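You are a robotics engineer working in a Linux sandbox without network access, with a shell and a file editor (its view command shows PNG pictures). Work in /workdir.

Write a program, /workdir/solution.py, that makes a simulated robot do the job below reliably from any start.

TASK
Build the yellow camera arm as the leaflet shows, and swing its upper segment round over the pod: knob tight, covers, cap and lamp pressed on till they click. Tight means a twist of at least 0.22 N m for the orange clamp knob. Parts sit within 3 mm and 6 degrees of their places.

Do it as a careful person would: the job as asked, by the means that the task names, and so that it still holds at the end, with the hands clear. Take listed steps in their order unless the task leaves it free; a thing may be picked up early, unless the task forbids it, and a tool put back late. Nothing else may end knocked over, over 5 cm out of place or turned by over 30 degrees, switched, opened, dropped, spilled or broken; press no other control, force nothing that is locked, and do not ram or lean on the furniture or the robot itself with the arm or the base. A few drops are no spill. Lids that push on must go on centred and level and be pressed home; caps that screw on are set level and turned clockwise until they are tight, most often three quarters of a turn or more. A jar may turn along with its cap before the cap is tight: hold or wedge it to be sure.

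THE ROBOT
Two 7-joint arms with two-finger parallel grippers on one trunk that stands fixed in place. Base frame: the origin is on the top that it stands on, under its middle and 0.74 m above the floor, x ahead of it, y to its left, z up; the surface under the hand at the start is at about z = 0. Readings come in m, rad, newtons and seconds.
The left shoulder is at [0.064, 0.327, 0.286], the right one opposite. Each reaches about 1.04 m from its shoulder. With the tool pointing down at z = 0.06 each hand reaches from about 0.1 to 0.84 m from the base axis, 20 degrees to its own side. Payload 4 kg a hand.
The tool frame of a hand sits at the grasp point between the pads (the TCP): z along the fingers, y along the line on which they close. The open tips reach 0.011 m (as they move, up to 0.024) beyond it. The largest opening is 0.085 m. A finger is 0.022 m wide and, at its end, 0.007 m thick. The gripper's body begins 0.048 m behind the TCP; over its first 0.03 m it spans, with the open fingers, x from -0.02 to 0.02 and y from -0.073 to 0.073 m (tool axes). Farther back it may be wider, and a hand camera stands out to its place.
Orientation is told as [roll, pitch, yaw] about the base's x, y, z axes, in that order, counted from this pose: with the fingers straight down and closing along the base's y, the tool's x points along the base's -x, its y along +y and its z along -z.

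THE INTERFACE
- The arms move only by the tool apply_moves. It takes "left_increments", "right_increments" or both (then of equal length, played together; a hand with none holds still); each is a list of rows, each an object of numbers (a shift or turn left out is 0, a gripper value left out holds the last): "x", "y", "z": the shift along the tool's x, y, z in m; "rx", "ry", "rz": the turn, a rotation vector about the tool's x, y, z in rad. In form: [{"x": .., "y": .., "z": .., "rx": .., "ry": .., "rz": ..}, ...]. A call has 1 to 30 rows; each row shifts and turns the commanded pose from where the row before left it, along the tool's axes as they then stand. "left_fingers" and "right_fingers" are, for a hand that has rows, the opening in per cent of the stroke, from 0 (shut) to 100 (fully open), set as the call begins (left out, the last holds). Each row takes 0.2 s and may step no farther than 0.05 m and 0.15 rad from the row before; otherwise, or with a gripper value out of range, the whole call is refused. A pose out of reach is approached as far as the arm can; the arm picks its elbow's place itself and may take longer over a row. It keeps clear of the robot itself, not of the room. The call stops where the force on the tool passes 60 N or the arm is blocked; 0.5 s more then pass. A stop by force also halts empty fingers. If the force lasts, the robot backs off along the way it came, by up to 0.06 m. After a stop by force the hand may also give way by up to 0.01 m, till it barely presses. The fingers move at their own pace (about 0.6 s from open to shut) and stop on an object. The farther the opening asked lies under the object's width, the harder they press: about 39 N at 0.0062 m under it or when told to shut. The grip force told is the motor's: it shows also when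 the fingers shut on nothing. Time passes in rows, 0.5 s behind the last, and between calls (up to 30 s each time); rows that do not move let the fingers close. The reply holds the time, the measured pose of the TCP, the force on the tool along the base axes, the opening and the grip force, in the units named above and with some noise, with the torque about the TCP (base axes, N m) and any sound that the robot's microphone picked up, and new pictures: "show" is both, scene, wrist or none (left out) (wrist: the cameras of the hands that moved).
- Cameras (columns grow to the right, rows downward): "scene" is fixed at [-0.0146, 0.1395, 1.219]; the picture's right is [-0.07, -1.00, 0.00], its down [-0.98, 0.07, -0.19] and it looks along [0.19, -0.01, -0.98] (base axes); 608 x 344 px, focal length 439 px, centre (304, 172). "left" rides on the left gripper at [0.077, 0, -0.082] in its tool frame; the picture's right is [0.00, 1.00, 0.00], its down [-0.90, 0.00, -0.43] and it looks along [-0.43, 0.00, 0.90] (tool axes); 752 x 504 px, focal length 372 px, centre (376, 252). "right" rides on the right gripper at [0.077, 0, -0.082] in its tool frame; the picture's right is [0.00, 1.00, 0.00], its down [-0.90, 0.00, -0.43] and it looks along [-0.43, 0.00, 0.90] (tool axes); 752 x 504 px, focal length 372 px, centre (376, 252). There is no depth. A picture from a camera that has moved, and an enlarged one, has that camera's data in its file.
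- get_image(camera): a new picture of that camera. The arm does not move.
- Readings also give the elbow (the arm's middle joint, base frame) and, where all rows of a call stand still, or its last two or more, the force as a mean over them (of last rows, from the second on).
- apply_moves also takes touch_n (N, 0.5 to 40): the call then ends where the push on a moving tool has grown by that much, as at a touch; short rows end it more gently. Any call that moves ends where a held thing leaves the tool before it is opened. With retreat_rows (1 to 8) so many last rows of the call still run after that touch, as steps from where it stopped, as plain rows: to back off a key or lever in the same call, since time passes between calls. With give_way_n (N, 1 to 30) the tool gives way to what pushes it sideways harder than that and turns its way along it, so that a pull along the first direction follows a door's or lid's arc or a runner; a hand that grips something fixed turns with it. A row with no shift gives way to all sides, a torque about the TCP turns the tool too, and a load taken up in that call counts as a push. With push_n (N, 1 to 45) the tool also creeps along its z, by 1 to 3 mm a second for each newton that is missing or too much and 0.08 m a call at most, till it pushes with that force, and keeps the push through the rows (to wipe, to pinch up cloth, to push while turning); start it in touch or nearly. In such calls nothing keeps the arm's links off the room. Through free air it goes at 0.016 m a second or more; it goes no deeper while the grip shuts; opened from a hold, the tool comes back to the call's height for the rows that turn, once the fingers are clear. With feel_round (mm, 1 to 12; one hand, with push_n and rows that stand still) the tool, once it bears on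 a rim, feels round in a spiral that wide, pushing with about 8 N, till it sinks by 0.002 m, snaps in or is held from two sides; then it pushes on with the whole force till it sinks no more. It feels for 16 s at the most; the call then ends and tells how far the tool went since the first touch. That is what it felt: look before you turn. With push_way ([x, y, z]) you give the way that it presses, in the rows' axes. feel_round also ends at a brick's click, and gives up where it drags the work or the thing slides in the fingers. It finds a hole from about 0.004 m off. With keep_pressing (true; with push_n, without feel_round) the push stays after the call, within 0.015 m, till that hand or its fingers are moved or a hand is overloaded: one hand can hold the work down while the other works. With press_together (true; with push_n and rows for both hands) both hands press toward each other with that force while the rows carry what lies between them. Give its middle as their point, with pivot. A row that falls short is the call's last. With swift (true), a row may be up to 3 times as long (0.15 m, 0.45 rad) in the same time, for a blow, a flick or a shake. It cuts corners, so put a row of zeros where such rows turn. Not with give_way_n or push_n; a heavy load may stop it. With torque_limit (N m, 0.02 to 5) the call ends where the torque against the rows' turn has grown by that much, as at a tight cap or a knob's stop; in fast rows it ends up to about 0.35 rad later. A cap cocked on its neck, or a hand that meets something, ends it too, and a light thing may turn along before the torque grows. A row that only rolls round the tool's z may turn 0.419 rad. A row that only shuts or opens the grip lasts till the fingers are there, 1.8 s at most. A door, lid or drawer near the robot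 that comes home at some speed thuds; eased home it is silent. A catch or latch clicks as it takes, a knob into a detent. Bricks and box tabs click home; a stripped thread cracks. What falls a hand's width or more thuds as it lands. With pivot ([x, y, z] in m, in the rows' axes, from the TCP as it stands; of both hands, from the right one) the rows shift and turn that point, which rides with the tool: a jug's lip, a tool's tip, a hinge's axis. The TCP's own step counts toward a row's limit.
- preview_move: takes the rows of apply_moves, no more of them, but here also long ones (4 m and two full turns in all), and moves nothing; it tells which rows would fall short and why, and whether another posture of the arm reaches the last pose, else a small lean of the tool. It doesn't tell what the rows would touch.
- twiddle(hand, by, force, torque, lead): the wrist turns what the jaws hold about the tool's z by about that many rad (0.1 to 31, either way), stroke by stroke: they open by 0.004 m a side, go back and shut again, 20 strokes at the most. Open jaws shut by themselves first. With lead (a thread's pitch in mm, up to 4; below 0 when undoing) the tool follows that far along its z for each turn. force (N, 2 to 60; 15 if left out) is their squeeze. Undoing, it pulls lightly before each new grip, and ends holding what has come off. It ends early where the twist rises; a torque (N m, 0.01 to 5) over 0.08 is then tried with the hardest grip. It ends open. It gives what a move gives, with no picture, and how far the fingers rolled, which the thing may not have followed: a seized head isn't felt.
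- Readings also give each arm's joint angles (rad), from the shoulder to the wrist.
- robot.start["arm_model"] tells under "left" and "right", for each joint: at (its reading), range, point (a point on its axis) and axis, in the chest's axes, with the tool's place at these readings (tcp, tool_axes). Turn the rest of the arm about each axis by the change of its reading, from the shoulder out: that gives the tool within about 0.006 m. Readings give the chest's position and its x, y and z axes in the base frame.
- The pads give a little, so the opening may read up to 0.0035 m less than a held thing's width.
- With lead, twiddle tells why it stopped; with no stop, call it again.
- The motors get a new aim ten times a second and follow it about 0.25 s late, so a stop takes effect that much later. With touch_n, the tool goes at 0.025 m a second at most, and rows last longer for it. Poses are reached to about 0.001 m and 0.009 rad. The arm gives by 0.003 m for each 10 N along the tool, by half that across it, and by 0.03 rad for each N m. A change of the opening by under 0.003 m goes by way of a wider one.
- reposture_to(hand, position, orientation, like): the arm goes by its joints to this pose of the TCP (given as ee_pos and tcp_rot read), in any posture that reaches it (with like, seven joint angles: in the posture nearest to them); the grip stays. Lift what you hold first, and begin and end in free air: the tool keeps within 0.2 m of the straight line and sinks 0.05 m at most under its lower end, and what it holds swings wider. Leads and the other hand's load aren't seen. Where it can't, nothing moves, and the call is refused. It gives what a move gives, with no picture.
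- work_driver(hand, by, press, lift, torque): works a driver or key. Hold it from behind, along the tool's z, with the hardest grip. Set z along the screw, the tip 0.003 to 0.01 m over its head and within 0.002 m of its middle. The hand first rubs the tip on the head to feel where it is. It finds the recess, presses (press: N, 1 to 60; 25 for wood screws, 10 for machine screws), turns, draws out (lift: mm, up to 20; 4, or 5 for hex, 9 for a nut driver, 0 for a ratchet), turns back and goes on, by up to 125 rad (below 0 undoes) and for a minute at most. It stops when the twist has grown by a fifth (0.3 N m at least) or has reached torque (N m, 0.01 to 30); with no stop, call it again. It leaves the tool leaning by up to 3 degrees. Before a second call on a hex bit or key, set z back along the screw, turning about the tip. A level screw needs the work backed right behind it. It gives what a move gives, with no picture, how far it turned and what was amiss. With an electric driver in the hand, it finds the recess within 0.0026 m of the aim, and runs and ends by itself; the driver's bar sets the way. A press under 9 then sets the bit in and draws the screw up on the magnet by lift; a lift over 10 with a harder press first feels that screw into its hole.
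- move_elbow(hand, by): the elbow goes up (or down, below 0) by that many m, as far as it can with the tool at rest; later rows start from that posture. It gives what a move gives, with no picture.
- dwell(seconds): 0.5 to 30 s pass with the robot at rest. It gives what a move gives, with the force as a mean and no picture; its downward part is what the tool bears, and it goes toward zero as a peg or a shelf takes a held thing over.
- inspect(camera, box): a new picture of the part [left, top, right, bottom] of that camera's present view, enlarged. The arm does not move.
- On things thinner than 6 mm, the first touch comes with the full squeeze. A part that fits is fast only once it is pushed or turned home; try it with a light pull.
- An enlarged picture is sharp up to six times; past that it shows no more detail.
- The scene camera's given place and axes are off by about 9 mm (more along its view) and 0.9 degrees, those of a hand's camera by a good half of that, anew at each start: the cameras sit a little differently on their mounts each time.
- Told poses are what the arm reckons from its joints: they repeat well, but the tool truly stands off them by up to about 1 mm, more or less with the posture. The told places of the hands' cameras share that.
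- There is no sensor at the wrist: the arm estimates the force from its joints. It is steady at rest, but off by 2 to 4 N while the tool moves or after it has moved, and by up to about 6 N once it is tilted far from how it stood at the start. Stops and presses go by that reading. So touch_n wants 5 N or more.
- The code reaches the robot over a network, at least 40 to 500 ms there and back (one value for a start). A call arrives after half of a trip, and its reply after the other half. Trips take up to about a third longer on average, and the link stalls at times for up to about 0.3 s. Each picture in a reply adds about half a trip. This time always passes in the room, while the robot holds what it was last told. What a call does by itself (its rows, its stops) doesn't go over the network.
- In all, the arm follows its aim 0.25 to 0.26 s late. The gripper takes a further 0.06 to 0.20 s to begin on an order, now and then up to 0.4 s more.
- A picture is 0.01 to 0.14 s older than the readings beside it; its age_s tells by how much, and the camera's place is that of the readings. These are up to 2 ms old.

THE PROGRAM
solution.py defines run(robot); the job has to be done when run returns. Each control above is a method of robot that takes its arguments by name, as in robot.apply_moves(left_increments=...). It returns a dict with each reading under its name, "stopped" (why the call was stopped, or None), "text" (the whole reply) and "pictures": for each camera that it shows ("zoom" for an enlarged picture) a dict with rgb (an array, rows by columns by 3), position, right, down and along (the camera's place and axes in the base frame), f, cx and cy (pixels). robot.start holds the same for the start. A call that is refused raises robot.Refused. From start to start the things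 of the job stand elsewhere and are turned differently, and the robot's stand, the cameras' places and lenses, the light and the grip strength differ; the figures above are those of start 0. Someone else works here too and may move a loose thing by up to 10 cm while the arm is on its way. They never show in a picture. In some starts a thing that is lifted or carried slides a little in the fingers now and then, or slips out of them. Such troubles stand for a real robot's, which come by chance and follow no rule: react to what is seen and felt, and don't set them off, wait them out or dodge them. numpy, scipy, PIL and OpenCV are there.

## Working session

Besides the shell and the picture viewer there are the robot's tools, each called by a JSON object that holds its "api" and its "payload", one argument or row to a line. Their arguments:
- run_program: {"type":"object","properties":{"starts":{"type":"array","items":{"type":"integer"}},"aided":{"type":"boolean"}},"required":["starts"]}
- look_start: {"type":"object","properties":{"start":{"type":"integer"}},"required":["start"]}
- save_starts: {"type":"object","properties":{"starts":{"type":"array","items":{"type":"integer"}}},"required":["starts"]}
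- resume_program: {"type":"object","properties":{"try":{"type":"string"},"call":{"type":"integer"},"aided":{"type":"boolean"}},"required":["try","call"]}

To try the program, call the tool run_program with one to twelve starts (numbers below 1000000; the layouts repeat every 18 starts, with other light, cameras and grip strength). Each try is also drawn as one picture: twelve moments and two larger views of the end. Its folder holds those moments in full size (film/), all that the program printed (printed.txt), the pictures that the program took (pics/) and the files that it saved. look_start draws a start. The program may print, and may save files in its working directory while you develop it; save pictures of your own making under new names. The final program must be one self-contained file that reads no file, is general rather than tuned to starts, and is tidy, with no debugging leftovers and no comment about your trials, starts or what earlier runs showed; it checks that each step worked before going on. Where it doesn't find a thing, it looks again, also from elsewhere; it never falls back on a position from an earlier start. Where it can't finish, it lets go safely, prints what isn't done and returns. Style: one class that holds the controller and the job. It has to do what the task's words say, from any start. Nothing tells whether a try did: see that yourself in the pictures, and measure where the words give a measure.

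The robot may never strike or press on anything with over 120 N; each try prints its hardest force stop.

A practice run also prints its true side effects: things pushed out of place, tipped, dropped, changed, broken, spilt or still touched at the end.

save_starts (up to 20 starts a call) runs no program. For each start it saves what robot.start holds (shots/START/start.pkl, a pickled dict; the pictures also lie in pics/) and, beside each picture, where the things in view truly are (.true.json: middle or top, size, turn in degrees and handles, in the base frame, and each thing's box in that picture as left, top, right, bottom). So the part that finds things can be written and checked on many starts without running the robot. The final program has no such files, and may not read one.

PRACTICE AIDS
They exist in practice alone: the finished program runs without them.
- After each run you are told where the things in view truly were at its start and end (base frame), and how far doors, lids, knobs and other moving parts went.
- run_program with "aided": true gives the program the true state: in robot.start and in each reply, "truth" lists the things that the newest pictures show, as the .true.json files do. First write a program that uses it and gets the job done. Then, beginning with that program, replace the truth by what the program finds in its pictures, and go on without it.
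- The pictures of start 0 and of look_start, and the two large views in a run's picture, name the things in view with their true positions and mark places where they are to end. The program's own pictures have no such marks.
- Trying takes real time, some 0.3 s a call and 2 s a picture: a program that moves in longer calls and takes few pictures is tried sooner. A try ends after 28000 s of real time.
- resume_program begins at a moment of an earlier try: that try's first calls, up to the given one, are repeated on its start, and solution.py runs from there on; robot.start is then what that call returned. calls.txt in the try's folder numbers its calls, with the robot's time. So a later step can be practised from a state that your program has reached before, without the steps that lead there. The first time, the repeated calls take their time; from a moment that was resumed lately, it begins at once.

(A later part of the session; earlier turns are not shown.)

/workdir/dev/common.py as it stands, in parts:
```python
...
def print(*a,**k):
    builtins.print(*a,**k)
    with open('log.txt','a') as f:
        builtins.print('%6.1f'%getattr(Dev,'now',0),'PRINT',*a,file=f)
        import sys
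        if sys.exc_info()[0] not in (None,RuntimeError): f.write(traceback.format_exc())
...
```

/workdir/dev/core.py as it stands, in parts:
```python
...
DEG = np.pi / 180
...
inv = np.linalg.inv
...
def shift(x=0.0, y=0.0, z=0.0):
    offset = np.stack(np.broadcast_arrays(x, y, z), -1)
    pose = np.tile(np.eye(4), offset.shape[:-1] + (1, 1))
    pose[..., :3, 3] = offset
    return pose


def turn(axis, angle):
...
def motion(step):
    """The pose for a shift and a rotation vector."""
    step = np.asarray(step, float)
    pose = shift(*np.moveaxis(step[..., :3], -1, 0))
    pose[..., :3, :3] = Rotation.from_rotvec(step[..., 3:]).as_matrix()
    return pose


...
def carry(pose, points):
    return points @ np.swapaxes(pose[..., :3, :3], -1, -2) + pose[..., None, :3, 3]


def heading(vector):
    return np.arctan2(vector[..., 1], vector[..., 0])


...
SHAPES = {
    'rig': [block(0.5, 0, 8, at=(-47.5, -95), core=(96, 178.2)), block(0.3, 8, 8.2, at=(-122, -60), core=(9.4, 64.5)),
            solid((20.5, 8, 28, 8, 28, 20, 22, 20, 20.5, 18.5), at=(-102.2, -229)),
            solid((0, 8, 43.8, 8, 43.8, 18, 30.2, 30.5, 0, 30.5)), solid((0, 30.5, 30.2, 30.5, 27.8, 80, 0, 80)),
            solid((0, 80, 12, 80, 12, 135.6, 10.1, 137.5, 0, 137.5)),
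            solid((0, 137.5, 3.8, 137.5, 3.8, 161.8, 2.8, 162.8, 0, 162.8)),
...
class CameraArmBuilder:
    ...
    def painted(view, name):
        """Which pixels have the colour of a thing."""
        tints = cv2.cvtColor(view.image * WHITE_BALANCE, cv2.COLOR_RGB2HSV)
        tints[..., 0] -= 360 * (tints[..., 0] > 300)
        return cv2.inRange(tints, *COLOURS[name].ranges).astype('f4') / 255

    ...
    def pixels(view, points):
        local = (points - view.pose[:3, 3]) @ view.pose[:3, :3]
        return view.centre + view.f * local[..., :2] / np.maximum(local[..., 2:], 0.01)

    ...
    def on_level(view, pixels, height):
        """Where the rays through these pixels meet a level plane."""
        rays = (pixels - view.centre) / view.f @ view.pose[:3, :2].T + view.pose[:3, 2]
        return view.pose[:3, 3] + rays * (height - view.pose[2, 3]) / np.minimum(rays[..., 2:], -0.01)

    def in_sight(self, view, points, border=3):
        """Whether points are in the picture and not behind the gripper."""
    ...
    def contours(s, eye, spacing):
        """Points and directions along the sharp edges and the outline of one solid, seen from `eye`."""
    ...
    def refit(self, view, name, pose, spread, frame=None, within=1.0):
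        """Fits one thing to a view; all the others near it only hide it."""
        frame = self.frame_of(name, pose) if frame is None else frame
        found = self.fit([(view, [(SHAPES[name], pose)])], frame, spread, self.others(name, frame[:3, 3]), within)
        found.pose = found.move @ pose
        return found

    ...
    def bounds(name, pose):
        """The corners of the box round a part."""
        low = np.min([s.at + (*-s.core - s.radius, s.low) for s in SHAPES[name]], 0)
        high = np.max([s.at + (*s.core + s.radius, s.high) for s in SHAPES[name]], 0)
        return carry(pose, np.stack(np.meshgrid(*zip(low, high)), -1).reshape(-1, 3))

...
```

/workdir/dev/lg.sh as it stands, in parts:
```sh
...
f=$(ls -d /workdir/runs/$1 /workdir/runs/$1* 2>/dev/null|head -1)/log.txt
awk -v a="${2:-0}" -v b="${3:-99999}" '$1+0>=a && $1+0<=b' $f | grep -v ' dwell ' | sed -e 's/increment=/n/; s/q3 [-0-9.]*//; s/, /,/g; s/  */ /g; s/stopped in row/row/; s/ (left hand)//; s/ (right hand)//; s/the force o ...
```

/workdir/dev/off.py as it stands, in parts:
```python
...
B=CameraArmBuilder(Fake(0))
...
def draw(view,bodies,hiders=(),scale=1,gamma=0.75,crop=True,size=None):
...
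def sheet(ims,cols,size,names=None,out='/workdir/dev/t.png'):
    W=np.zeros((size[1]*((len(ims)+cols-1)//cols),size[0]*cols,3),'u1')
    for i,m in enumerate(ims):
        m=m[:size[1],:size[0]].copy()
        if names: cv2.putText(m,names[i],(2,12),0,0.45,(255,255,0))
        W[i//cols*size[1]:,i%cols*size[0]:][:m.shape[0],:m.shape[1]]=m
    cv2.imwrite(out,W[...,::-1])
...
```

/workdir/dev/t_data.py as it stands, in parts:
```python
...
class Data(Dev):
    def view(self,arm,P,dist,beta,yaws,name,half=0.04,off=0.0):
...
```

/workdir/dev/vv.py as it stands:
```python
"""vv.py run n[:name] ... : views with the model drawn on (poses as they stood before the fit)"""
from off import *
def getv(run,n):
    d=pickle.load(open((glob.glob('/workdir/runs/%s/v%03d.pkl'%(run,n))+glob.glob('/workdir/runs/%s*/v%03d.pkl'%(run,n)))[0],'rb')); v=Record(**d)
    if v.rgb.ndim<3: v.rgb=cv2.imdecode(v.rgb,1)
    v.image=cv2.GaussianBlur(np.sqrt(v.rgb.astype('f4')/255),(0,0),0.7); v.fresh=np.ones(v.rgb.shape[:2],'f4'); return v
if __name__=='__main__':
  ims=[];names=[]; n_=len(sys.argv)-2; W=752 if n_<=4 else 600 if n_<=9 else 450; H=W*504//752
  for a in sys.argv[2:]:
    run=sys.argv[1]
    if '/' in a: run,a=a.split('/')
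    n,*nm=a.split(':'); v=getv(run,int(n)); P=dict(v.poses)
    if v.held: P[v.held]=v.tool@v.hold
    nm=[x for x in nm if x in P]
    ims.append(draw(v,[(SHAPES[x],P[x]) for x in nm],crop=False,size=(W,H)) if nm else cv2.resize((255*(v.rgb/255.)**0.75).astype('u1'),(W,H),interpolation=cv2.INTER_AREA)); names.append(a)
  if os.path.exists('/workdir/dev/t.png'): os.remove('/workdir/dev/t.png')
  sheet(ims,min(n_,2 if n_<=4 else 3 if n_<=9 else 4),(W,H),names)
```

{"api": "run_program", "payload": {
  "starts": [113,109,110,111,112,114,115,117,119,121,123,125],
  "aided": true
}}

```text
start 113: the program ran to its end; ended at 2118 s after 787 calls; force stops 0; side effects: none; picture: runs/025_start113/film.png
truly, at the start (base frame, m): bronze thrust ring middle [0.209, 0.704, 0.004], turned -139.0 degrees; yellow jointed arm middle [-0.17, -0.003, 0.025], turned -80.0 degrees; red locating pin middle [0.294, 0.611, 0.007], turned -8.0 degrees; test pod middle [0.23, -0.173, 0.022], turned 153.0 degrees; thick washer middle [-0.075, 0.577, 0.004], turned 51.0 degrees; nylon sleeve middle [0.327, -0.155, 0.015], turned -162.0 degrees; round camera middle [0.341, 0.444, 0.044], turned 152.0 degrees; orange clamp knob middle [0.023, 0.184, 0.014], turned -121.0 degrees; long cable cover middle [-0.008, 0.456, 0.007], turned 139.0 degrees; short cable cover middle [0.139, 0.001, 0.007], turned 130.0 degrees; grey elbow cap middle [0.103, -0.127, 0.008], turned 13.0 degrees; green signal lamp middle [-0.058, 0.166, 0.013], turned -165.0 degrees; leaflet middle [0.374, 0.105, 0.133], turned -90.0 degrees; pen pot middle [0.425, 0.45, 0.049], turned -90.0 degrees; tape measure middle [0.425, -0.21, 0.033], turned -110.0 degrees; insulating tape middle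 [0.4, 0.58, 0.01], turned -90.0 degrees
truly, at the end (base frame, m): bronze thrust ring middle [0.2, 0.32, 0.084], turned 143.0 degrees; yellow jointed arm middle [0.042, 0.094, 0.04], turned -25.0 degrees; red locating pin middle [0.294, 0.611, 0.007], turned -8.0 degrees; test pod middle [0.026, 0.163, 0.022], turned -96.0 degrees; thick washer middle [-0.075, 0.577, 0.004], turned 51.0 degrees; nylon sleeve middle [0.327, -0.155, 0.015], turned -162.0 degrees; round camera middle [0.341, 0.444, 0.044], turned 152.0 degrees; orange clamp knob middle [0.022, 0.203, 0.014], turned -137.0 degrees; long cable cover middle [-0.008, 0.456, 0.007], turned 139.0 degrees; short cable cover middle [0.139, 0.001, 0.007], turned 130.0 degrees; grey elbow cap middle [0.103, -0.127, 0.008], turned 13.0 degrees; green signal lamp middle [-0.055, 0.186, 0.013], turned -166.0 degrees
truly, parts that move: camera arm upper segment turns from 0 (shut) to 120 (open) degrees: 0 at the start, 0 to 0 on the way, -0 at the end
Trouble: the arm slipped out of the fingers.
Trouble: the arm is not in sight.
Trouble: the arm is not in sight.
Trouble: the arm is not in sight.
Trouble: the arm is not in sight.
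Trouble: the arm is not in sight.
Trouble: the arm is not in sight.
Trouble: the arm is not in sight.
Trouble: the arm is not in sight.
Trouble: the arm is not in sight.
Trouble: the arm is not in sight.
Trouble: the arm is not in sight.
Trouble: the arm is not in sight.
Trouble: the arm is not in sight.
Not done: arm, pin, swing, washer, knob, cap, short, long, sleeve, camera, lamp.

start 109: the program ran to its end; ended at 731 s after 342 calls; force stops 0; side effects: none; picture: runs/025_start109/film.png
truly, at the start (base frame, m): bronze thrust ring middle [0.168, 0.237, 0.004], turned 122.0 degrees; yellow jointed arm middle [0.171, -0.126, 0.025], turned 67.0 degrees; red locating pin middle [0.585, 0.338, 0.007], turned -4.0 degrees; test pod middle [0.461, -0.202, 0.022], turned 131.0 degrees; thick washer middle [0.33, 0.484, 0.004], turned -96.0 degrees; nylon sleeve middle [0.475, -0.058, 0.015], turned -101.0 degrees; round camera middle [0.226, 0.467, 0.044], turned 69.0 degrees; orange clamp knob middle [0.319, 0.568, 0.014], turned 146.0 degrees; long cable cover middle [0.523, 0.646, 0.007], turned -105.0 degrees; short cable cover middle [0.305, -0.13, 0.007], turned -85.0 degrees; grey elbow cap middle [0.404, -0.117, 0.008], turned -117.0 degrees; green signal lamp middle [0.175, 0.107, 0.013], turned 63.0 degrees; camera arm upper segment middle [0.195, -0.068, 0.049], turned to 0.0 degrees (shut 0.0, open 120.0); leaflet middle [0.625, 0.042, 0.133], turned -90.0 degrees; parts holder middle [0.455, 0.48, 0.013], turned -90.0 degrees; pen pot middle [0.675, 0.4, 0.049], turned -90.0 degrees
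truly, at the end (base frame, m): yellow jointed arm middle [0.45, 0.208, 0.113], turned -90.0 degrees; red locating pin middle [0.45, 0.325, 0.106], turned 82.0 degrees; test pod middle [0.348, 0.041, 0.03], turned 146.0 degrees; thick washer middle [0.45, 0.27, 0.142], turned -119.0 degrees; nylon sleeve middle [0.349, 0.039, 0.141], turned -117.0 degrees; round camera middle [0.349, 0.039, 0.154], turned 9.0 degrees; orange clamp knob middle [0.45, 0.27, 0.159], turned 41.0 degrees; long cable cover middle [0.45, 0.184, 0.118], turned -90.0 degrees; short cable cover middle [0.399, 0.069, 0.149], turned 31.0 degrees; grey elbow cap middle [0.45, 0.1, 0.155], turned -86.0 degrees; green signal lamp middle [0.349, 0.039, 0.205], turned 93.0 degrees
truly, parts that move: camera arm upper segment turns from 0 (shut) to 120 (open) degrees: 0 at the start, 0 to 121 on the way, 120.8 at the end
The camera arm is built.

start 110: the program ran to its end; ended at 767 s after 355 calls; force stops 0; side effects: none; picture: runs/025_start110/film.png
truly, at the start (base frame, m): bronze thrust ring middle [0.226, 0.287, 0.004], turned 101.0 degrees; yellow jointed arm middle [0.263, -0.241, 0.025], turned 14.0 degrees; red locating pin middle [0.393, 0.235, 0.008], turned -102.0 degrees; test pod middle [0.409, -0.388, 0.022], turned 166.0 degrees; thick washer middle [0.21, 0.392, 0.004], turned 108.0 degrees; nylon sleeve middle [0.198, -0.358, 0.015], turned -97.0 degrees; round camera middle [0.527, 0.369, 0.044], turned 72.0 degrees; orange clamp knob middle [0.408, 0.482, 0.014], turned -127.0 degrees; long cable cover middle [0.177, 0.119, 0.007], turned 11.0 degrees; short cable cover middle [0.506, -0.401, 0.007], turned 42.0 degrees; grey elbow cap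 middle [0.165, -0.102, 0.008], turned 95.0 degrees; green signal lamp middle [0.282, -0.367, 0.013], turned 113.0 degrees; camera arm upper segment middle [0.324, -0.225, 0.049], turned to 0.0 degrees (shut 0.0, open 120.0); leaflet middle [0.574, -0.095, 0.133], turned -90.0 degrees; parts holder middle [0.432, 0.303, 0.013], turned -88.0 degrees; pen pot middle [0.625, 0.25, 0.049], turned -90.0 degrees
truly, at the end (base frame, m): yellow jointed arm middle [0.4, 0.057, 0.113], turned -90.0 degrees; red locating pin middle [0.4, 0.175, 0.106], turned 80.0 degrees; test pod middle [0.298, -0.109, 0.03], turned -149.0 degrees; thick washer middle [0.401, 0.12, 0.142], turned 63.0 degrees; nylon sleeve middle [0.299, -0.111, 0.141], turned -97.0 degrees; round camera middle [0.3, -0.111, 0.154], turned -3.0 degrees; orange clamp knob middle [0.4, 0.12, 0.159], turned 123.0 degrees; long cable cover middle [0.4, 0.034, 0.118], turned -90.0 degrees; short cable cover middle [0.349, -0.081, 0.149], turned 31.0 degrees; grey elbow cap middle [0.4, -0.05, 0.155], turned 126.0 degrees; green signal lamp middle [0.3, -0.111, 0.205], turned 127.0 degrees
truly, parts that move: camera arm upper segment turns from 0 (shut) to 120 (open) degrees: 0 at the start, 0 to 121.6 on the way, 120.7 at the end
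Trouble: the sleeve was missed.
The camera arm is built.

start 111: the program ran to its end; ended at 798 s after 358 calls; force stops 0; side effects: none; picture: runs/025_start111/film.png
truly, at the start (base frame, m): bronze thrust ring middle [0.069, 0.103, 0.004], turned -62.0 degrees; yellow jointed arm middle [0.364, -0.259, 0.025], turned -23.0 degrees; red locating pin middle [0.256, -0.001, 0.007], turned 172.0 degrees; test pod middle [0.362, -0.422, 0.022], turned -157.0 degrees; thick washer middle [0.183, 0.019, 0.004], turned 140.0 degrees; nylon sleeve middle [0.227, -0.116, 0.015], turned 40.0 degrees; round camera middle [0.285, 0.194, 0.044], turned 75.0 degrees; orange clamp knob middle [0.098, 0.206, 0.014], turned -105.0 degrees; long cable cover middle [0.206, 0.276, 0.007], turned -76.0 degrees; short cable cover middle [0.163, -0.231, 0.007], turned 31.0 degrees; grey elbow cap middle [0.521, -0.4, 0.008], turned -69.0 degrees; green signal lamp middle [0.292, -0.41, 0.013], turned 51.0 degrees; camera arm upper segment middle [0.422, -0.284, 0.049], turned to 0.0 degrees (shut 0.0, open 120.0); two-way radio middle [0.67, -0.58, 0.093], turned -78.0 degrees; leaflet middle [0.624, -0.13, 0.133], turned -89.0 degrees; tape measure middle [0.675, -0.46, 0.033], turned -110.0 degrees
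truly, at the end (base frame, m): bronze thrust ring middle [0.45, 0.07, 0.084], turned -93.0 degrees; yellow jointed arm middle [0.45, 0.008, 0.113], turned -90.0 degrees; red locating pin middle [0.45, 0.125, 0.106], turned 65.0 degrees; test pod middle [0.348, -0.159, 0.03], turned -111.0 degrees; thick washer middle [0.45, 0.07, 0.142], turned 111.0 degrees; nylon sleeve middle [0.348, -0.158, 0.141], turned 9.0 degrees; round camera middle [0.348, -0.158, 0.154], turned 30.0 degrees; orange clamp knob middle [0.45, 0.07, 0.159], turned -155.0 degrees; long cable cover middle [0.45, -0.016, 0.118], turned -90.0 degrees; short cable cover middle [0.398, -0.13, 0.149], turned 29.0 degrees; grey elbow cap middle [0.45, -0.1, 0.155], turned -23.0 degrees; green signal lamp middle [0.348, -0.158, 0.205], turned 111.0 degrees
truly, parts that move: camera arm upper segment turns from 0 (shut) to 120 (open) degrees: 0 at the start, 0 to 120.5 on the way, 119.7 at the end
The camera arm is built.

start 112: the program ran to its end; ended at 728 s after 340 calls; force stops 0; side effects: none; picture: runs/025_start112/film.png
truly, at the start (base frame, m): yellow jointed arm middle [0.259, -0.307, 0.025], turned -93.0 degrees; red locating pin middle [0.328, 0.278, 0.007], turned 119.0 degrees; test pod middle [0.372, -0.42, 0.022], turned 177.0 degrees; thick washer middle [0.218, 0.097, 0.004], turned -93.0 degrees; nylon sleeve middle [0.492, -0.518, 0.015], turned 76.0 degrees; orange clamp knob middle [0.285, 0.164, 0.014], turned 84.0 degrees; long cable cover middle [0.294, 0.461, 0.007], turned -18.0 degrees; short cable cover middle [0.348, -0.245, 0.007], turned -27.0 degrees; grey elbow cap middle [0.24, -0.13, 0.008], turned 169.0 degrees; green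 signal lamp middle [0.179, -0.206, 0.013], turned -122.0 degrees; leaflet middle [0.618, -0.069, 0.133], turned -92.0 degrees; parts holder middle [0.455, 0.33, 0.013], turned -90.0 degrees; pen pot middle [0.675, 0.25, 0.049], turned -90.0 degrees; camera arm upper segment middle [0.256, -0.37, 0.049], turned to 0.0 degrees (shut 0.0, open 120.0)
truly, at the end (base frame, m): bronze thrust ring middle [0.45, 0.12, 0.084], turned -94.0 degrees; yellow jointed arm middle [0.45, 0.058, 0.113], turned -90.0 degrees; red locating pin middle [0.45, 0.175, 0.106], turned -23.0 degrees; test pod middle [0.348, -0.109, 0.03], turned -138.0 degrees; thick washer middle [0.45, 0.121, 0.142], turned -92.0 degrees; nylon sleeve middle [0.349, -0.109, 0.141], turned 138.0 degrees; round camera middle [0.349, -0.109, 0.154], turned 56.0 degrees; orange clamp knob middle [0.45, 0.12, 0.159], turned 12.0 degrees; long cable cover middle [0.45, 0.034, 0.118], turned -90.0 degrees; short cable cover middle [0.398, -0.08, 0.149], turned 30.0 degrees; grey elbow cap middle [0.45, -0.05, 0.155], turned 154.0 degrees; green signal lamp middle [0.349, -0.109, 0.205], turned -106.0 degrees
truly, parts that move: camera arm upper segment turns from 0 (shut) to 120 (open) degrees: 0 at the start, 0 to 120.7 on the way, 120.4 at the end
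The camera arm is built.

start 114: the program ran to its end; ended at 814 s after 382 calls; force stops 0; side effects: none; picture: runs/025_start114/film.png
truly, at the start (base frame, m): bronze thrust ring middle [0.116, 0.154, 0.004], turned 79.0 degrees; yellow jointed arm middle [0.23, -0.319, 0.025], turned 67.0 degrees; red locating pin middle [0.495, 0.212, 0.009], turned 83.0 degrees; test pod middle [0.407, -0.468, 0.022], turned 78.0 degrees; thick washer middle [0.561, 0.062, 0.004], turned -99.0 degrees; nylon sleeve middle [0.179, -0.148, 0.015], turned -162.0 degrees; round camera middle [0.306, 0.115, 0.044], turned 160.0 degrees; orange clamp knob middle [0.203, 0.085, 0.014], turned -21.0 degrees; long cable cover middle [0.404, 0.35, 0.007], turned 3.0 degrees; short cable cover middle [0.268, -0.564, 0.007], turned -162.0 degrees; grey elbow cap middle [0.189, -0.519, 0.008], turned -91.0 degrees; green signal lamp middle [0.371, -0.345, 0.013], turned -59.0 degrees; leaflet middle [0.624, -0.245, 0.133], turned -90.0 degrees; pen pot middle [0.675, 0.1, 0.049], turned -90.0 degrees; parts holder middle [0.433, 0.191, 0.013], turned -99.0 degrees; camera arm upper segment middle [0.255, -0.261, 0.049], turned to 0.0 degrees (shut 0.0, open 120.0)
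truly, at the end (base frame, m): bronze thrust ring middle [0.45, -0.03, 0.084], turned 35.0 degrees; yellow jointed arm middle [0.45, -0.093, 0.113], turned -90.0 degrees; test pod middle [0.348, -0.26, 0.03], turned 94.0 degrees; thick washer middle [0.451, -0.03, 0.142], turned -112.0 degrees; nylon sleeve middle [0.348, -0.26, 0.141], turned -179.0 degrees; round camera middle [0.348, -0.26, 0.154], turned 144.0 degrees; orange clamp knob middle [0.45, -0.03, 0.159], turned -121.0 degrees; long cable cover middle [0.45, -0.116, 0.118], turned -90.0 degrees; short cable cover middle [0.399, -0.23, 0.149], turned -150.0 degrees; grey elbow cap middle [0.45, -0.2, 0.155], turned -46.0 degrees; green signal lamp middle [0.348, -0.26, 0.205], turned -45.0 degrees
truly, parts that move: camera arm upper segment turns from 0 (shut) to 120 (open) degrees: 0 at the start, 0 to 120.1 on the way, 120.1 at the end
Trouble: the short was missed.
The camera arm is built.

start 115: the program ran to its end; ended at 947 s after 395 calls; force stops 0; side effects: none; picture: runs/025_start115/film.png
truly, at the start (base frame, m): bronze thrust ring middle [0.225, 0.232, 0.004], turned 176.0 degrees; yellow jointed arm middle [0.237, -0.276, 0.025], turned -99.0 degrees; red locating pin middle [0.305, 0.329, 0.007], turned 161.0 degrees; test pod middle [0.477, -0.427, 0.022], turned -8.0 degrees; thick washer middle [0.298, 0.244, 0.004], turned -151.0 degrees; nylon sleeve middle [0.448, -0.352, 0.015], turned -6.0 degrees; round camera middle [0.33, 0.458, 0.044], turned -170.0 degrees; orange clamp knob middle [0.197, -0.011, 0.014], turned -162.0 degrees; long cable cover middle [0.259, 0.09, 0.007], turned 86.0 degrees; short cable cover middle [0.354, -0.498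, 0.007], turned 64.0 degrees; grey elbow cap middle [0.479, -0.528, 0.008], turned -92.0 degrees; green signal lamp middle [0.321, -0.225, 0.013], turned -166.0 degrees; camera arm upper segment middle [0.227, -0.338, 0.049], turned to 0.0 degrees (shut 0.0, open 120.0); leaflet middle [0.624, -0.145, 0.133], turned -90.0 degrees; parts holder middle [0.455, 0.28, 0.013], turned -90.0 degrees
truly, at the end (base frame, m): bronze thrust ring middle [0.45, 0.07, 0.084], turned 145.0 degrees; yellow jointed arm middle [0.45, 0.008, 0.113], turned -90.0 degrees; red locating pin middle [0.45, 0.125, 0.106], turned 22.0 degrees; test pod middle [0.348, -0.16, 0.03], turned -118.0 degrees; thick washer middle [0.45, 0.071, 0.142], turned 179.0 degrees; nylon sleeve middle [0.347, -0.159, 0.141], turned 9.0 degrees; round camera middle [0.347, -0.159, 0.154], turned 100.0 degrees; orange clamp knob middle [0.45, 0.07, 0.159], turned -152.0 degrees; long cable cover middle [0.45, -0.016, 0.118], turned 90.0 degrees; short cable cover middle [0.397, -0.13, 0.149], turned -150.0 degrees; grey elbow cap middle [0.449, -0.1, 0.155], turned -32.0 degrees; green signal lamp middle [0.347, -0.159, 0.205], turned -151.0 degrees
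truly, parts that move: camera arm upper segment turns from 0 (shut) to 120 (open) degrees: 0 at the start, 0 to 120.4 on the way, 120.2 at the end
Trouble: the pod slipped out of the fingers.
The camera arm is built.

start 117: the program ran to its end; ended at 760 s after 341 calls; force stops 0; side effects: none; picture: runs/025_start117/film.png
truly, at the start (base frame, m): bronze thrust ring middle [0.217, -0.227, 0.004], turned 139.0 degrees; yellow jointed arm middle [0.506, -0.532, 0.025], turned -52.0 degrees; test pod middle [0.695, -0.421, 0.022], turned -54.0 degrees; thick washer middle [0.014, 0.103, 0.004], turned 77.0 degrees; nylon sleeve middle [0.382, -0.366, 0.015], turned -163.0 degrees; round camera middle [0.116, -0.053, 0.044], turned -170.0 degrees; orange clamp knob middle [0.148, 0.06, 0.014], turned 141.0 degrees; long cable cover middle [0.03, -0.124, 0.007], turned -178.0 degrees; short cable cover middle [0.731, -0.348, 0.007], turned -175.0 degrees; grey elbow cap middle [0.371, -0.283, 0.008], turned 156.0 degrees; green signal lamp middle [0.431, -0.324, 0.013], turned 36.0 degrees; leaflet middle [0.614, -0.015, 0.133], turned -45.0 degrees; camera arm upper segment middle [0.544, -0.582, 0.049], turned to 0.0 degrees (shut 0.0, open 120.0); pen pot middle [0.407, 0.265, 0.049], turned -45.0 degrees
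truly, at the end (base frame, m): bronze thrust ring middle [0.339, 0.014, 0.084], turned 171.0 degrees; yellow jointed arm middle [0.384, -0.03, 0.113], turned -45.0 degrees; red locating pin middle [0.301, 0.053, 0.106], turned 128.0 degrees; test pod middle [0.43, -0.22, 0.03], turned -39.0 degrees; thick washer middle [0.339, 0.015, 0.142], turned 32.0 degrees; nylon sleeve middle [0.432, -0.219, 0.141], turned -148.0 degrees; round camera middle [0.433, -0.219, 0.154], turned -95.0 degrees; orange clamp knob middle [0.339, 0.014, 0.159], turned 67.0 degrees; long cable cover middle [0.401, -0.046, 0.118], turned 135.0 degrees; short cable cover middle [0.446, -0.163, 0.149], turned -105.0 degrees; grey elbow cap middle [0.461, -0.105, 0.155], turned 172.0 degrees; green signal lamp middle [0.433, -0.219, 0.205], turned 51.0 degrees
truly, parts that move: camera arm upper segment turns from 0 (shut) to 120 (open) degrees: 0 at the start, 0 to 120.7 on the way, 120.6 at the end
The camera arm is built.

start 119: the program ran to its end; ended at 754 s after 354 calls; force stops 0; side effects: none; picture: runs/025_start119/film.png
truly, at the start (base frame, m): bronze thrust ring middle [0.209, 0.093, 0.004], turned 166.0 degrees; yellow jointed arm middle [0.136, -0.139, 0.025], turned -78.0 degrees; red locating pin middle [0.563, 0.259, 0.007], turned 149.0 degrees; test pod middle [0.38, -0.229, 0.022], turned 56.0 degrees; thick washer middle [0.251, 0.259, 0.004], turned 31.0 degrees; round camera middle [0.249, 0.325, 0.044], turned -155.0 degrees; orange clamp knob middle [0.232, 0.185, 0.014], turned -168.0 degrees; long cable cover middle [0.557, 0.433, 0.007], turned 124.0 degrees; short cable cover middle [0.359, -0.416, 0.007], turned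 -132.0 degrees; grey elbow cap middle [0.346, -0.336, 0.008], turned -34.0 degrees; green signal lamp middle [0.251, -0.148, 0.013], turned -108.0 degrees; leaflet middle [0.616, -0.046, 0.133], turned -92.0 degrees; tape measure middle [0.675, -0.41, 0.033], turned -110.0 degrees; parts holder middle [0.455, 0.33, 0.013], turned -90.0 degrees; two-way radio middle [0.67, -0.53, 0.093], turned -78.0 degrees; camera arm upper segment middle [0.149, -0.201, 0.049], turned to 0.0 degrees (shut 0.0, open 120.0)
truly, at the end (base frame, m): yellow jointed arm middle [0.45, 0.058, 0.113], turned -90.0 degrees; red locating pin middle [0.45, 0.175, 0.106], turned 38.0 degrees; test pod middle [0.347, -0.108, 0.03], turned 71.0 degrees; thick washer middle [0.45, 0.121, 0.142], turned 5.0 degrees; nylon sleeve middle [0.348, -0.109, 0.141], turned 69.0 degrees; round camera middle [0.348, -0.108, 0.154], turned 175.0 degrees; orange clamp knob middle [0.45, 0.12, 0.159], turned 134.0 degrees; long cable cover middle [0.45, 0.034, 0.118], turned 90.0 degrees; short cable cover middle [0.398, -0.08, 0.149], turned -150.0 degrees; grey elbow cap middle [0.45, -0.05, 0.155], turned 11.0 degrees; green signal lamp middle [0.348, -0.108, 0.205], turned -104.0 degrees
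truly, parts that move: camera arm upper segment turns from 0 (shut) to 120 (open) degrees: 0 at the start, 0 to 120.3 on the way, 120 at the end
The camera arm is built.

start 121: the program ran to its end; ended at 689 s after 319 calls; force stops 0; side effects: none; picture: runs/025_start121/film.png
truly, at the start (base frame, m): yellow jointed arm middle [0.501, -0.577, 0.025], turned 160.0 degrees; red locating pin middle [0.161, 0.021, 0.007], turned -40.0 degrees; test pod middle [0.641, -0.523, 0.022], turned 84.0 degrees; thick washer middle [0.178, -0.183, 0.004], turned -172.0 degrees; nylon sleeve middle [0.266, -0.368, 0.015], turned -65.0 degrees; round camera middle [0.284, 0.126, 0.044], turned -32.0 degrees; orange clamp knob middle [-0.014, 0.173, 0.014], turned -69.0 degrees; long cable cover middle [-0.005, -0.162, 0.007], turned 4.0 degrees; short cable cover middle [0.743, -0.353, 0.007], turned 128.0 degrees; grey elbow cap middle [0.485, -0.39, 0.008], turned 79.0 degrees; green signal lamp middle [0.54, -0.351, 0.013], turned -42.0 degrees; camera arm upper segment middle [0.442, -0.555, 0.049], turned to 0.0 degrees (shut 0.0, open 120.0); leaflet middle [0.574, -0.053, 0.133], turned -47.0 degrees; pen pot middle [0.407, 0.194, 0.049], turned -45.0 degrees
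truly, at the end (base frame, m): bronze thrust ring middle [0.339, -0.057, 0.084], turned 142.0 degrees; yellow jointed arm middle [0.383, -0.101, 0.113], turned -45.0 degrees; red locating pin middle [0.3, -0.017, 0.106], turned -59.0 degrees; test pod middle [0.429, -0.292, 0.03], turned 99.0 degrees; thick washer middle [0.339, -0.056, 0.142], turned -159.0 degrees; nylon sleeve middle [0.428, -0.291, 0.141], turned -44.0 degrees; round camera middle [0.427, -0.291, 0.154], turned -153.0 degrees; orange clamp knob middle [0.339, -0.057, 0.159], turned -175.0 degrees; long cable cover middle [0.4, -0.117, 0.118], turned -45.0 degrees; short cable cover middle [0.444, -0.235, 0.149], turned 75.0 degrees; grey elbow cap middle [0.459, -0.177, 0.155], turned 124.0 degrees; green signal lamp middle [0.427, -0.291, 0.205], turned -42.0 degrees
truly, parts that move: camera arm upper segment turns from 0 (shut) to 120 (open) degrees: 0 at the start, 0 to 121.2 on the way, 120.1 at the end
The camera arm is built.

start 123: the program ran to its end; ended at 1021 s after 439 calls; force stops 0; side effects: none; picture: runs/025_start123/film.png
truly, at the start (base frame, m): bronze thrust ring middle [0.252, 0.353, 0.004], turned 7.0 degrees; yellow jointed arm middle [0.174, -0.123, 0.025], turned 101.0 degrees; red locating pin middle [0.191, 0.606, 0.007], turned 41.0 degrees; test pod middle [0.487, -0.344, 0.022], turned -16.0 degrees; thick washer middle [0.158, 0.264, 0.004], turned 90.0 degrees; nylon sleeve middle [0.375, -0.087, 0.015], turned 19.0 degrees; round camera middle [0.317, 0.33, 0.027], turned 1.0 degrees; orange clamp knob middle [0.253, 0.136, 0.014], turned 11.0 degrees; long cable cover middle [0.443, 0.545, 0.007], turned -83.0 degrees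; short cable cover middle [0.337, -0.162, 0.007], turned 28.0 degrees; grey elbow cap middle [0.119, 0.132, 0.008], turned 122.0 degrees; green signal lamp middle [0.426, -0.237, 0.013], turned 18.0 degrees; parts holder middle [0.352, 0.468, 0.013], turned -89.0 degrees; camera arm upper segment middle [0.162, -0.061, 0.049], turned to 0.0 degrees (shut 0.0, open 120.0); leaflet middle [0.617, 0.044, 0.133], turned -90.0 degrees
truly, at the end (base frame, m): yellow jointed arm middle [0.45, 0.208, 0.113], turned -90.0 degrees; red locating pin middle [0.45, 0.325, 0.106], turned 8.0 degrees; test pod middle [0.347, 0.042, 0.03], turned 29.0 degrees; thick washer middle [0.45, 0.27, 0.142], turned 60.0 degrees; nylon sleeve middle [0.347, 0.041, 0.141], turned 19.0 degrees; round camera middle [0.347, 0.041, 0.154], turned 26.0 degrees; orange clamp knob middle [0.45, 0.27, 0.159], turned 8.0 degrees; long cable cover middle [0.45, 0.184, 0.118], turned -90.0 degrees; short cable cover middle [0.397, 0.07, 0.149], turned 29.0 degrees; grey elbow cap middle [0.449, 0.1, 0.155], turned 92.0 degrees; green signal lamp middle [0.347, 0.041, 0.205], turned 30.0 degrees
truly, parts that move: camera arm upper segment turns from 0 (shut) to 120 (open) degrees: 0 at the start, 0 to 120.4 on the way, 120.4 at the end
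Trouble: the knob slipped out of the fingers.
Trouble: the knob was missed.
The camera arm is built.

start 125: the program ran to its end; ended at 846 s after 359 calls; force stops 0; side effects: none; picture: runs/025_start125/film.png
truly, at the start (base frame, m): bronze thrust ring middle [0.191, 0.18, 0.004], turned -23.0 degrees; yellow jointed arm middle [0.313, -0.419, 0.025], turned 2.0 degrees; red locating pin middle [0.321, 0.376, 0.007], turned -56.0 degrees; test pod middle [0.234, -0.336, 0.022], turned 160.0 degrees; thick washer middle [0.243, 0.439, 0.004], turned 63.0 degrees; nylon sleeve middle [0.134, 0.099, 0.015], turned 67.0 degrees; round camera middle [0.494, 0.518, 0.044], turned 121.0 degrees; long cable cover middle [0.187, 0.27, 0.007], turned 153.0 degrees; short cable cover middle [0.416, -0.275, 0.007], turned 39.0 degrees; grey elbow cap middle [0.285, -0.239, 0.008], turned -132.0 degrees; green signal lamp middle [0.214, -0.006, 0.013], turned 6.0 degrees; leaflet middle [0.575, -0.013, 0.133], turned -90.0 degrees; parts holder middle [0.405, 0.43, 0.013], turned -90.0 degrees; pen pot middle [0.625, 0.35, 0.049], turned -90.0 degrees; camera arm upper segment middle [0.376, -0.416, 0.049], turned to 0.0 degrees (shut 0.0, open 120.0); insulating tape middle [0.6, 0.48, 0.01], turned -90.0 degrees
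truly, at the end (base frame, m): yellow jointed arm middle [0.4, 0.158, 0.113], turned -90.0 degrees; red locating pin middle [0.4, 0.275, 0.106], turned 41.0 degrees; test pod middle [0.298, -0.01, 0.03], turned 175.0 degrees; thick washer middle [0.4, 0.22, 0.142], turned 19.0 degrees; nylon sleeve middle [0.297, -0.01, 0.141], turned 127.0 degrees; round camera middle [0.297, -0.01, 0.154], turned 60.0 degrees; orange clamp knob middle [0.4, 0.22, 0.159], turned 50.0 degrees; long cable cover middle [0.4, 0.134, 0.118], turned 90.0 degrees; short cable cover middle [0.347, 0.02, 0.149], turned 31.0 degrees; grey elbow cap middle [0.399, 0.05, 0.155], turned -86.0 degrees; green signal lamp middle [0.297, -0.01, 0.205], turned 21.0 degrees
truly, parts that move: camera arm upper segment turns from 0 (shut) to 120 (open) degrees: 0 at the start, 0 to 121 on the way, 120.9 at the end
The camera arm is built.
```

```bash
cd /workdir/dev; n=$(grep -n "===== arm" ../runs/025_start113/log.txt | head -1| cut -d: -f1); tail -n +$n ../runs/025_start113/log.txt | head -30 | sed -e 's/increment=/n/; s/, /,/g; s/  */ /g' | cut -c1-190
```

```text
 131.5 ===== arm #65
 131.5 PLAN arm True [0.0,0.0] lean 0 None
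 131.5 PLAN arm False [0.0,0.0] lean 0 ('left',7.0,0.0)
 132.7 #66 apply l n1 fingers=76.24 p [188.8,316.6,220.2] w65.2 g0 F [-0.7,-2.5,-0.4] 
 139.4 #67 repos l p [84.3,278.6,579.1] w65.2 g0 F [-1.0,-0.8,-1.8] 
 142.5 #68 repos l p [-110.9,61.1,408.4] w65.2 g0 F [0.0,-2.3,-1.3] 
 145.9 #69 repos l p [-204.0,115.3,113.3] w65.2 g0 F [-0.8,-2.4,-1.2] 
 147.3 #70 apply l n4 p [-181.2,57.0,102.1] w65.2 g0 F [0.7,-3.8,0.3] 
 148.4 VIEW 13 left zoom 1.0
 148.4 fit arm [0.2,-0.5,0.0,0.0,0.0,0.7] sup 0.67 n 311 err [0.1,-0.6,0.0] tilt 0
 149.6 #73 apply l n2 p [-180.6,58.3,47.2] w65.2 g0 F [-1.0,-0.2,-0.5] 
 150.9 #74 apply l n4 touch_n=8.0 p [-181.6,57.7,26.9] w65.2 g0 F [-0.1,-0.2,0.7] 
 152.6 #75 apply l n1 fingers=0.0 p [-181.5,57.3,27.2] w50.8 g27 F [1.1,-0.8,0.5] 
 154.0 #76 apply l n4 p [-181.5,57.1,87.0] w50.8 g27 F [0.2,-0.6,-5.2] 
 155.1 VIEW 14 left zoom 1.0
 155.1 fit arm [-1.0,-0.2,-0.1,-0.0,1.3,-0.0] sup 0.15 n 176 err [-0.1,2.5,21.3] tilt 18
 155.1 fit arm [3.3,-0.1,6.0,0.0,-11.7,0.0] sup 0.38 n 229 err [0.8,-2.6,1.0] tilt 18
 155.1 fit arm [0.3,0.1,-3.8,0.0,-3.9,-0.1] sup 0.61 n 251 err [0.8,-2.2,0.4] tilt 18
 162.3 #79 apply l n15 p [-301.4,217.1,547.7] w50.8 g27 F [-0.1,-5.3,-6.5] 
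 164.6 #80 apply l n8 p [-63.8,119.0,417.9] w50.8 g27 F [-0.6,-3.4,-7.0] 
 167.1 LOSE arm
 168.3 #82 apply l n1 fingers=71.53 p [42.5,80.4,414.7] w61.2 g0 F [0.9,-1.7,-1.0] 
 168.3 #82 repos l p [42.5,80.4,414.7] w61.2 g0 F [0.9,-1.7,-1.0] 
 168.3 PRINT Trouble: the arm slipped out of the fingers.
 168.3 ===== arm #82
 170.7 #83 apply l n9 p [66.6,105.3,320.1] w61.2 g0 F [1.0,-2.2,0.0] 
 171.7 #84 apply l n1 fingers=100.0 p [66.7,105.3,320.0] w85.2 g0 F [0.4,-1.8,-0.9] 
 172.8 VIEW 15 left zoom 1.0
 172.8 SEEN came96 wash95 shor94 hold89 lamp87 cap85 long84 knob80 slee76 pin68@84
 178.1 #87 repos l p [-170.6,185.2,386.0] w85.2 g0 F [1.8,-0.6,-0.9] 
```

```bash
cd /workdir/dev; cp -r src /tmp/src_025; cat > f1.py <<'E'
from vv import *
from scipy.optimize import minimize
def fallen(self,view):
    yellow=self.painted(view,'arm').astype(np.uint8)
    merged=cv2.morphologyEx(cv2.morphologyEx(yellow,cv2.MORPH_OPEN,np.ones((5,5),np.uint8)),cv2.MORPH_CLOSE,np.ones((11,11),np.uint8))
    _,labels,stats,_=cv2.connectedComponentsWithStats(merged)
    areas=stats[:,4]*(np.arange(len(stats))>0)
    if areas.max()<(0.07*view.f/view.pose[2,3])**2: return []
    patch=(labels==areas.argmax())
    spots=self.on_level(view,np.argwhere(patch)[::7,::-1],0.04)
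    along=np.linalg.svd(spots-spots.mean(0),full_matrices=False)[2][0]
    grid=np.dstack(np.meshgrid(*(np.arange(0,n,2) for n in patch.shape[::-1])))
    shown=self.in_sight(view,self.on_level(view,grid,0.04))
    weights=(shown-2.0*(patch&(yellow>0))[::2,::2]*shown).astype('f4')
    middle=shift(*self.bounds('arm',np.eye(4)).mean(0))
    rims=[carry(inv(middle),self.contours(s,np.ones(3),0.006)[:,:3]) for s in SHAPES['arm'] if not s.hollow]
    scale=np.array([0.012,0.012,0.03,0.3,0.15,0.1])
    def misfit(step,start):
        pose=start@motion(step*scale)@roll; drawn=np.zeros(weights.shape,np.uint8)
        for rim in rims: cv2.fillConvexPoly(drawn,cv2.convexHull((8*self.pixels(view,carry(pose,rim))).astype(np.int32)),1,shift=4)
        return np.sum(weights*drawn)
    out=[]
    for yaw in (0,np.pi):
      for r in (0,90,180,270):
        roll=turn('x',r*DEG); start=shift(*spots.mean(0))@turn('z',heading(along)+yaw); step=np.zeros(6)
        for size in (1,0.5):
            res=minimize(misfit,step,(start,),'Nelder-Mead',options=dict(initial_simplex=step+size*np.eye(7,6),maxfev=250)); step=res.x
        pose=start@motion(step*scale)@roll@inv(middle)
        out.append((res.fun/weights[weights<0].sum(),pose))
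    return out
if __name__=='__main__':
  ims=[];names=[]
  for a in sys.argv[1:]:
    run,n=a.split('/'); v=getv(run,int(n)); B.poses=dict(v.poses); t0=time.time(); res=fallen(B,v); t1=time.time(); t=v.truth.get('arm'); print(a,'%.1fs'%(t1-t0),t and (t['centre'],t['tilt'],t['yaw']))
    rows=[]
    for iou,pose in res:
        f=None
        for sp in ((0.002,0.002,0.005,0.06,0.03,0.01),(0.001,0.001,0.003,0.03,0.015,0.005)):
            fr=shift(*B.bounds('arm',pose).mean(0))@turn('z',heading(pose[:,0])); f=B.refit(v,'arm',pose,sp,fr); pose=f.pose
        c=carry(pose,np.array([0.107,0,0.025]))[0]
        rows.append((f.count*(f.support-0.35),iou,f.support,pose,c))
    rows.sort(key=lambda r:-r[2]*r[1])
    for r in rows[:3]: print('   %.0f iou %.2f sup %.2f'%r[:3],(r[4]-t['centre'])*1000 if t else '', 'tilt %.0f yaw %.0f'%(np.arccos(r[3][2,2])/DEG,heading(r[3][:,0])/DEG))
    if rows: ims.append(draw(v,[(SHAPES['arm'],rows[0][3])],size=(450,400))); names.append(a)
  sheet(ims,4,(450,400),names)
E
python3 f1.py 024_start22/15 024_start30/17 024_start33/17 024_start39/18 024_start44/22 024_start33/18 025_start113/15 025_start113/16
```

```text
024_start22/15 0.7s ([0.523, 0.108, 0.028], 103, -97.0)
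   219 iou 0.97 sup 0.84 [1.54 1.21 0.11] tilt 101 yaw 83
   18 iou 0.89 sup 0.41 [ -6.92   0.01 -14.51] tilt 171 yaw 84
   46 iou 0.75 sup 0.48 [  7.36  -2.66 -28.81] tilt 103 yaw -96
024_start30/17 0.7s ([0.288, 0.078, 0.031], 95, -119.0)
   204 iou 0.92 sup 0.80 [-2.29  2.18 -2.13] tilt 89 yaw 60
   94 iou 0.65 sup 0.57 [-5.58 -8.59 -5.09] tilt 95 yaw -120
   38 iou 0.73 sup 0.47 [ 0.32  7.44 16.4 ] tilt 154 yaw -119
024_start33/17 0.7s ([0.458, 0.211, 0.12], 50, -93.0)
   16 iou 0.89 sup 0.39 [  0.12   6.47 -18.11] tilt 139 yaw 91
   -2 iou 0.84 sup 0.35 [ -2.55  30.22 -36.4 ] tilt 163 yaw -94
   -17 iou 0.83 sup 0.32 [  4.17  38.89 -38.38] tilt 24 yaw 87
024_start39/18 0.7s ([0.341, -0.026, 0.045], 177, -42.0)
   106 iou 0.97 sup 0.72 [-0.76 -0.33  0.79] tilt 173 yaw 139
   18 iou 0.89 sup 0.41 [ -1.39  -3.5  -15.69] tilt 177 yaw -41
   7 iou 0.97 sup 0.36 [-3.59  0.51 12.37] tilt 12 yaw 137
024_start44/22 0.7s ([0.412, -0.108, 0.033], 90, 83.0)
   97 iou 0.92 sup 0.85 [-1.01  2.71 -2.85] tilt 90 yaw -97
   70 iou 0.83 sup 0.62 [-15.73   8.99 -42.43] tilt 92 yaw -97
   22 iou 0.80 sup 0.62 [-3.45 16.76 50.88] tilt 174 yaw -97
024_start33/18 0.8s ([0.458, 0.211, 0.12], 50, -93.0)
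   126 iou 0.91 sup 0.66 [ 7.92 -0.   -6.04] tilt 48 yaw 86
   9 iou 0.85 sup 0.40 [-27.99  10.03  46.9 ] tilt 137 yaw 83
   5 iou 0.82 sup 0.37 [3.7  6.66 9.02] tilt 102 yaw -129
025_start113/15 0.7s ([0.042, 0.094, 0.04], 78, -25.0)
   104 iou 0.84 sup 0.59 [  1.13 -14.66  -9.43] tilt 107 yaw 151
   27 iou 0.86 sup 0.42 [ 2.44 -2.69 -7.7 ] tilt 146 yaw 157
   18 iou 0.75 sup 0.40 [  3.66 -13.83 -39.03] tilt 152 yaw -24
025_start113/16 0.7s ([0.042, 0.094, 0.04], 78, -25.0)
   28 iou 0.86 sup 0.42 [ 2.33 -1.96 -9.77] tilt 146 yaw 156
   8 iou 0.89 sup 0.37 [ 1.58 -6.7  -1.75] tilt 114 yaw 154
   37 iou 0.68 sup 0.45 [ 28.92 -12.29  -8.77] tilt 85 yaw -27
```

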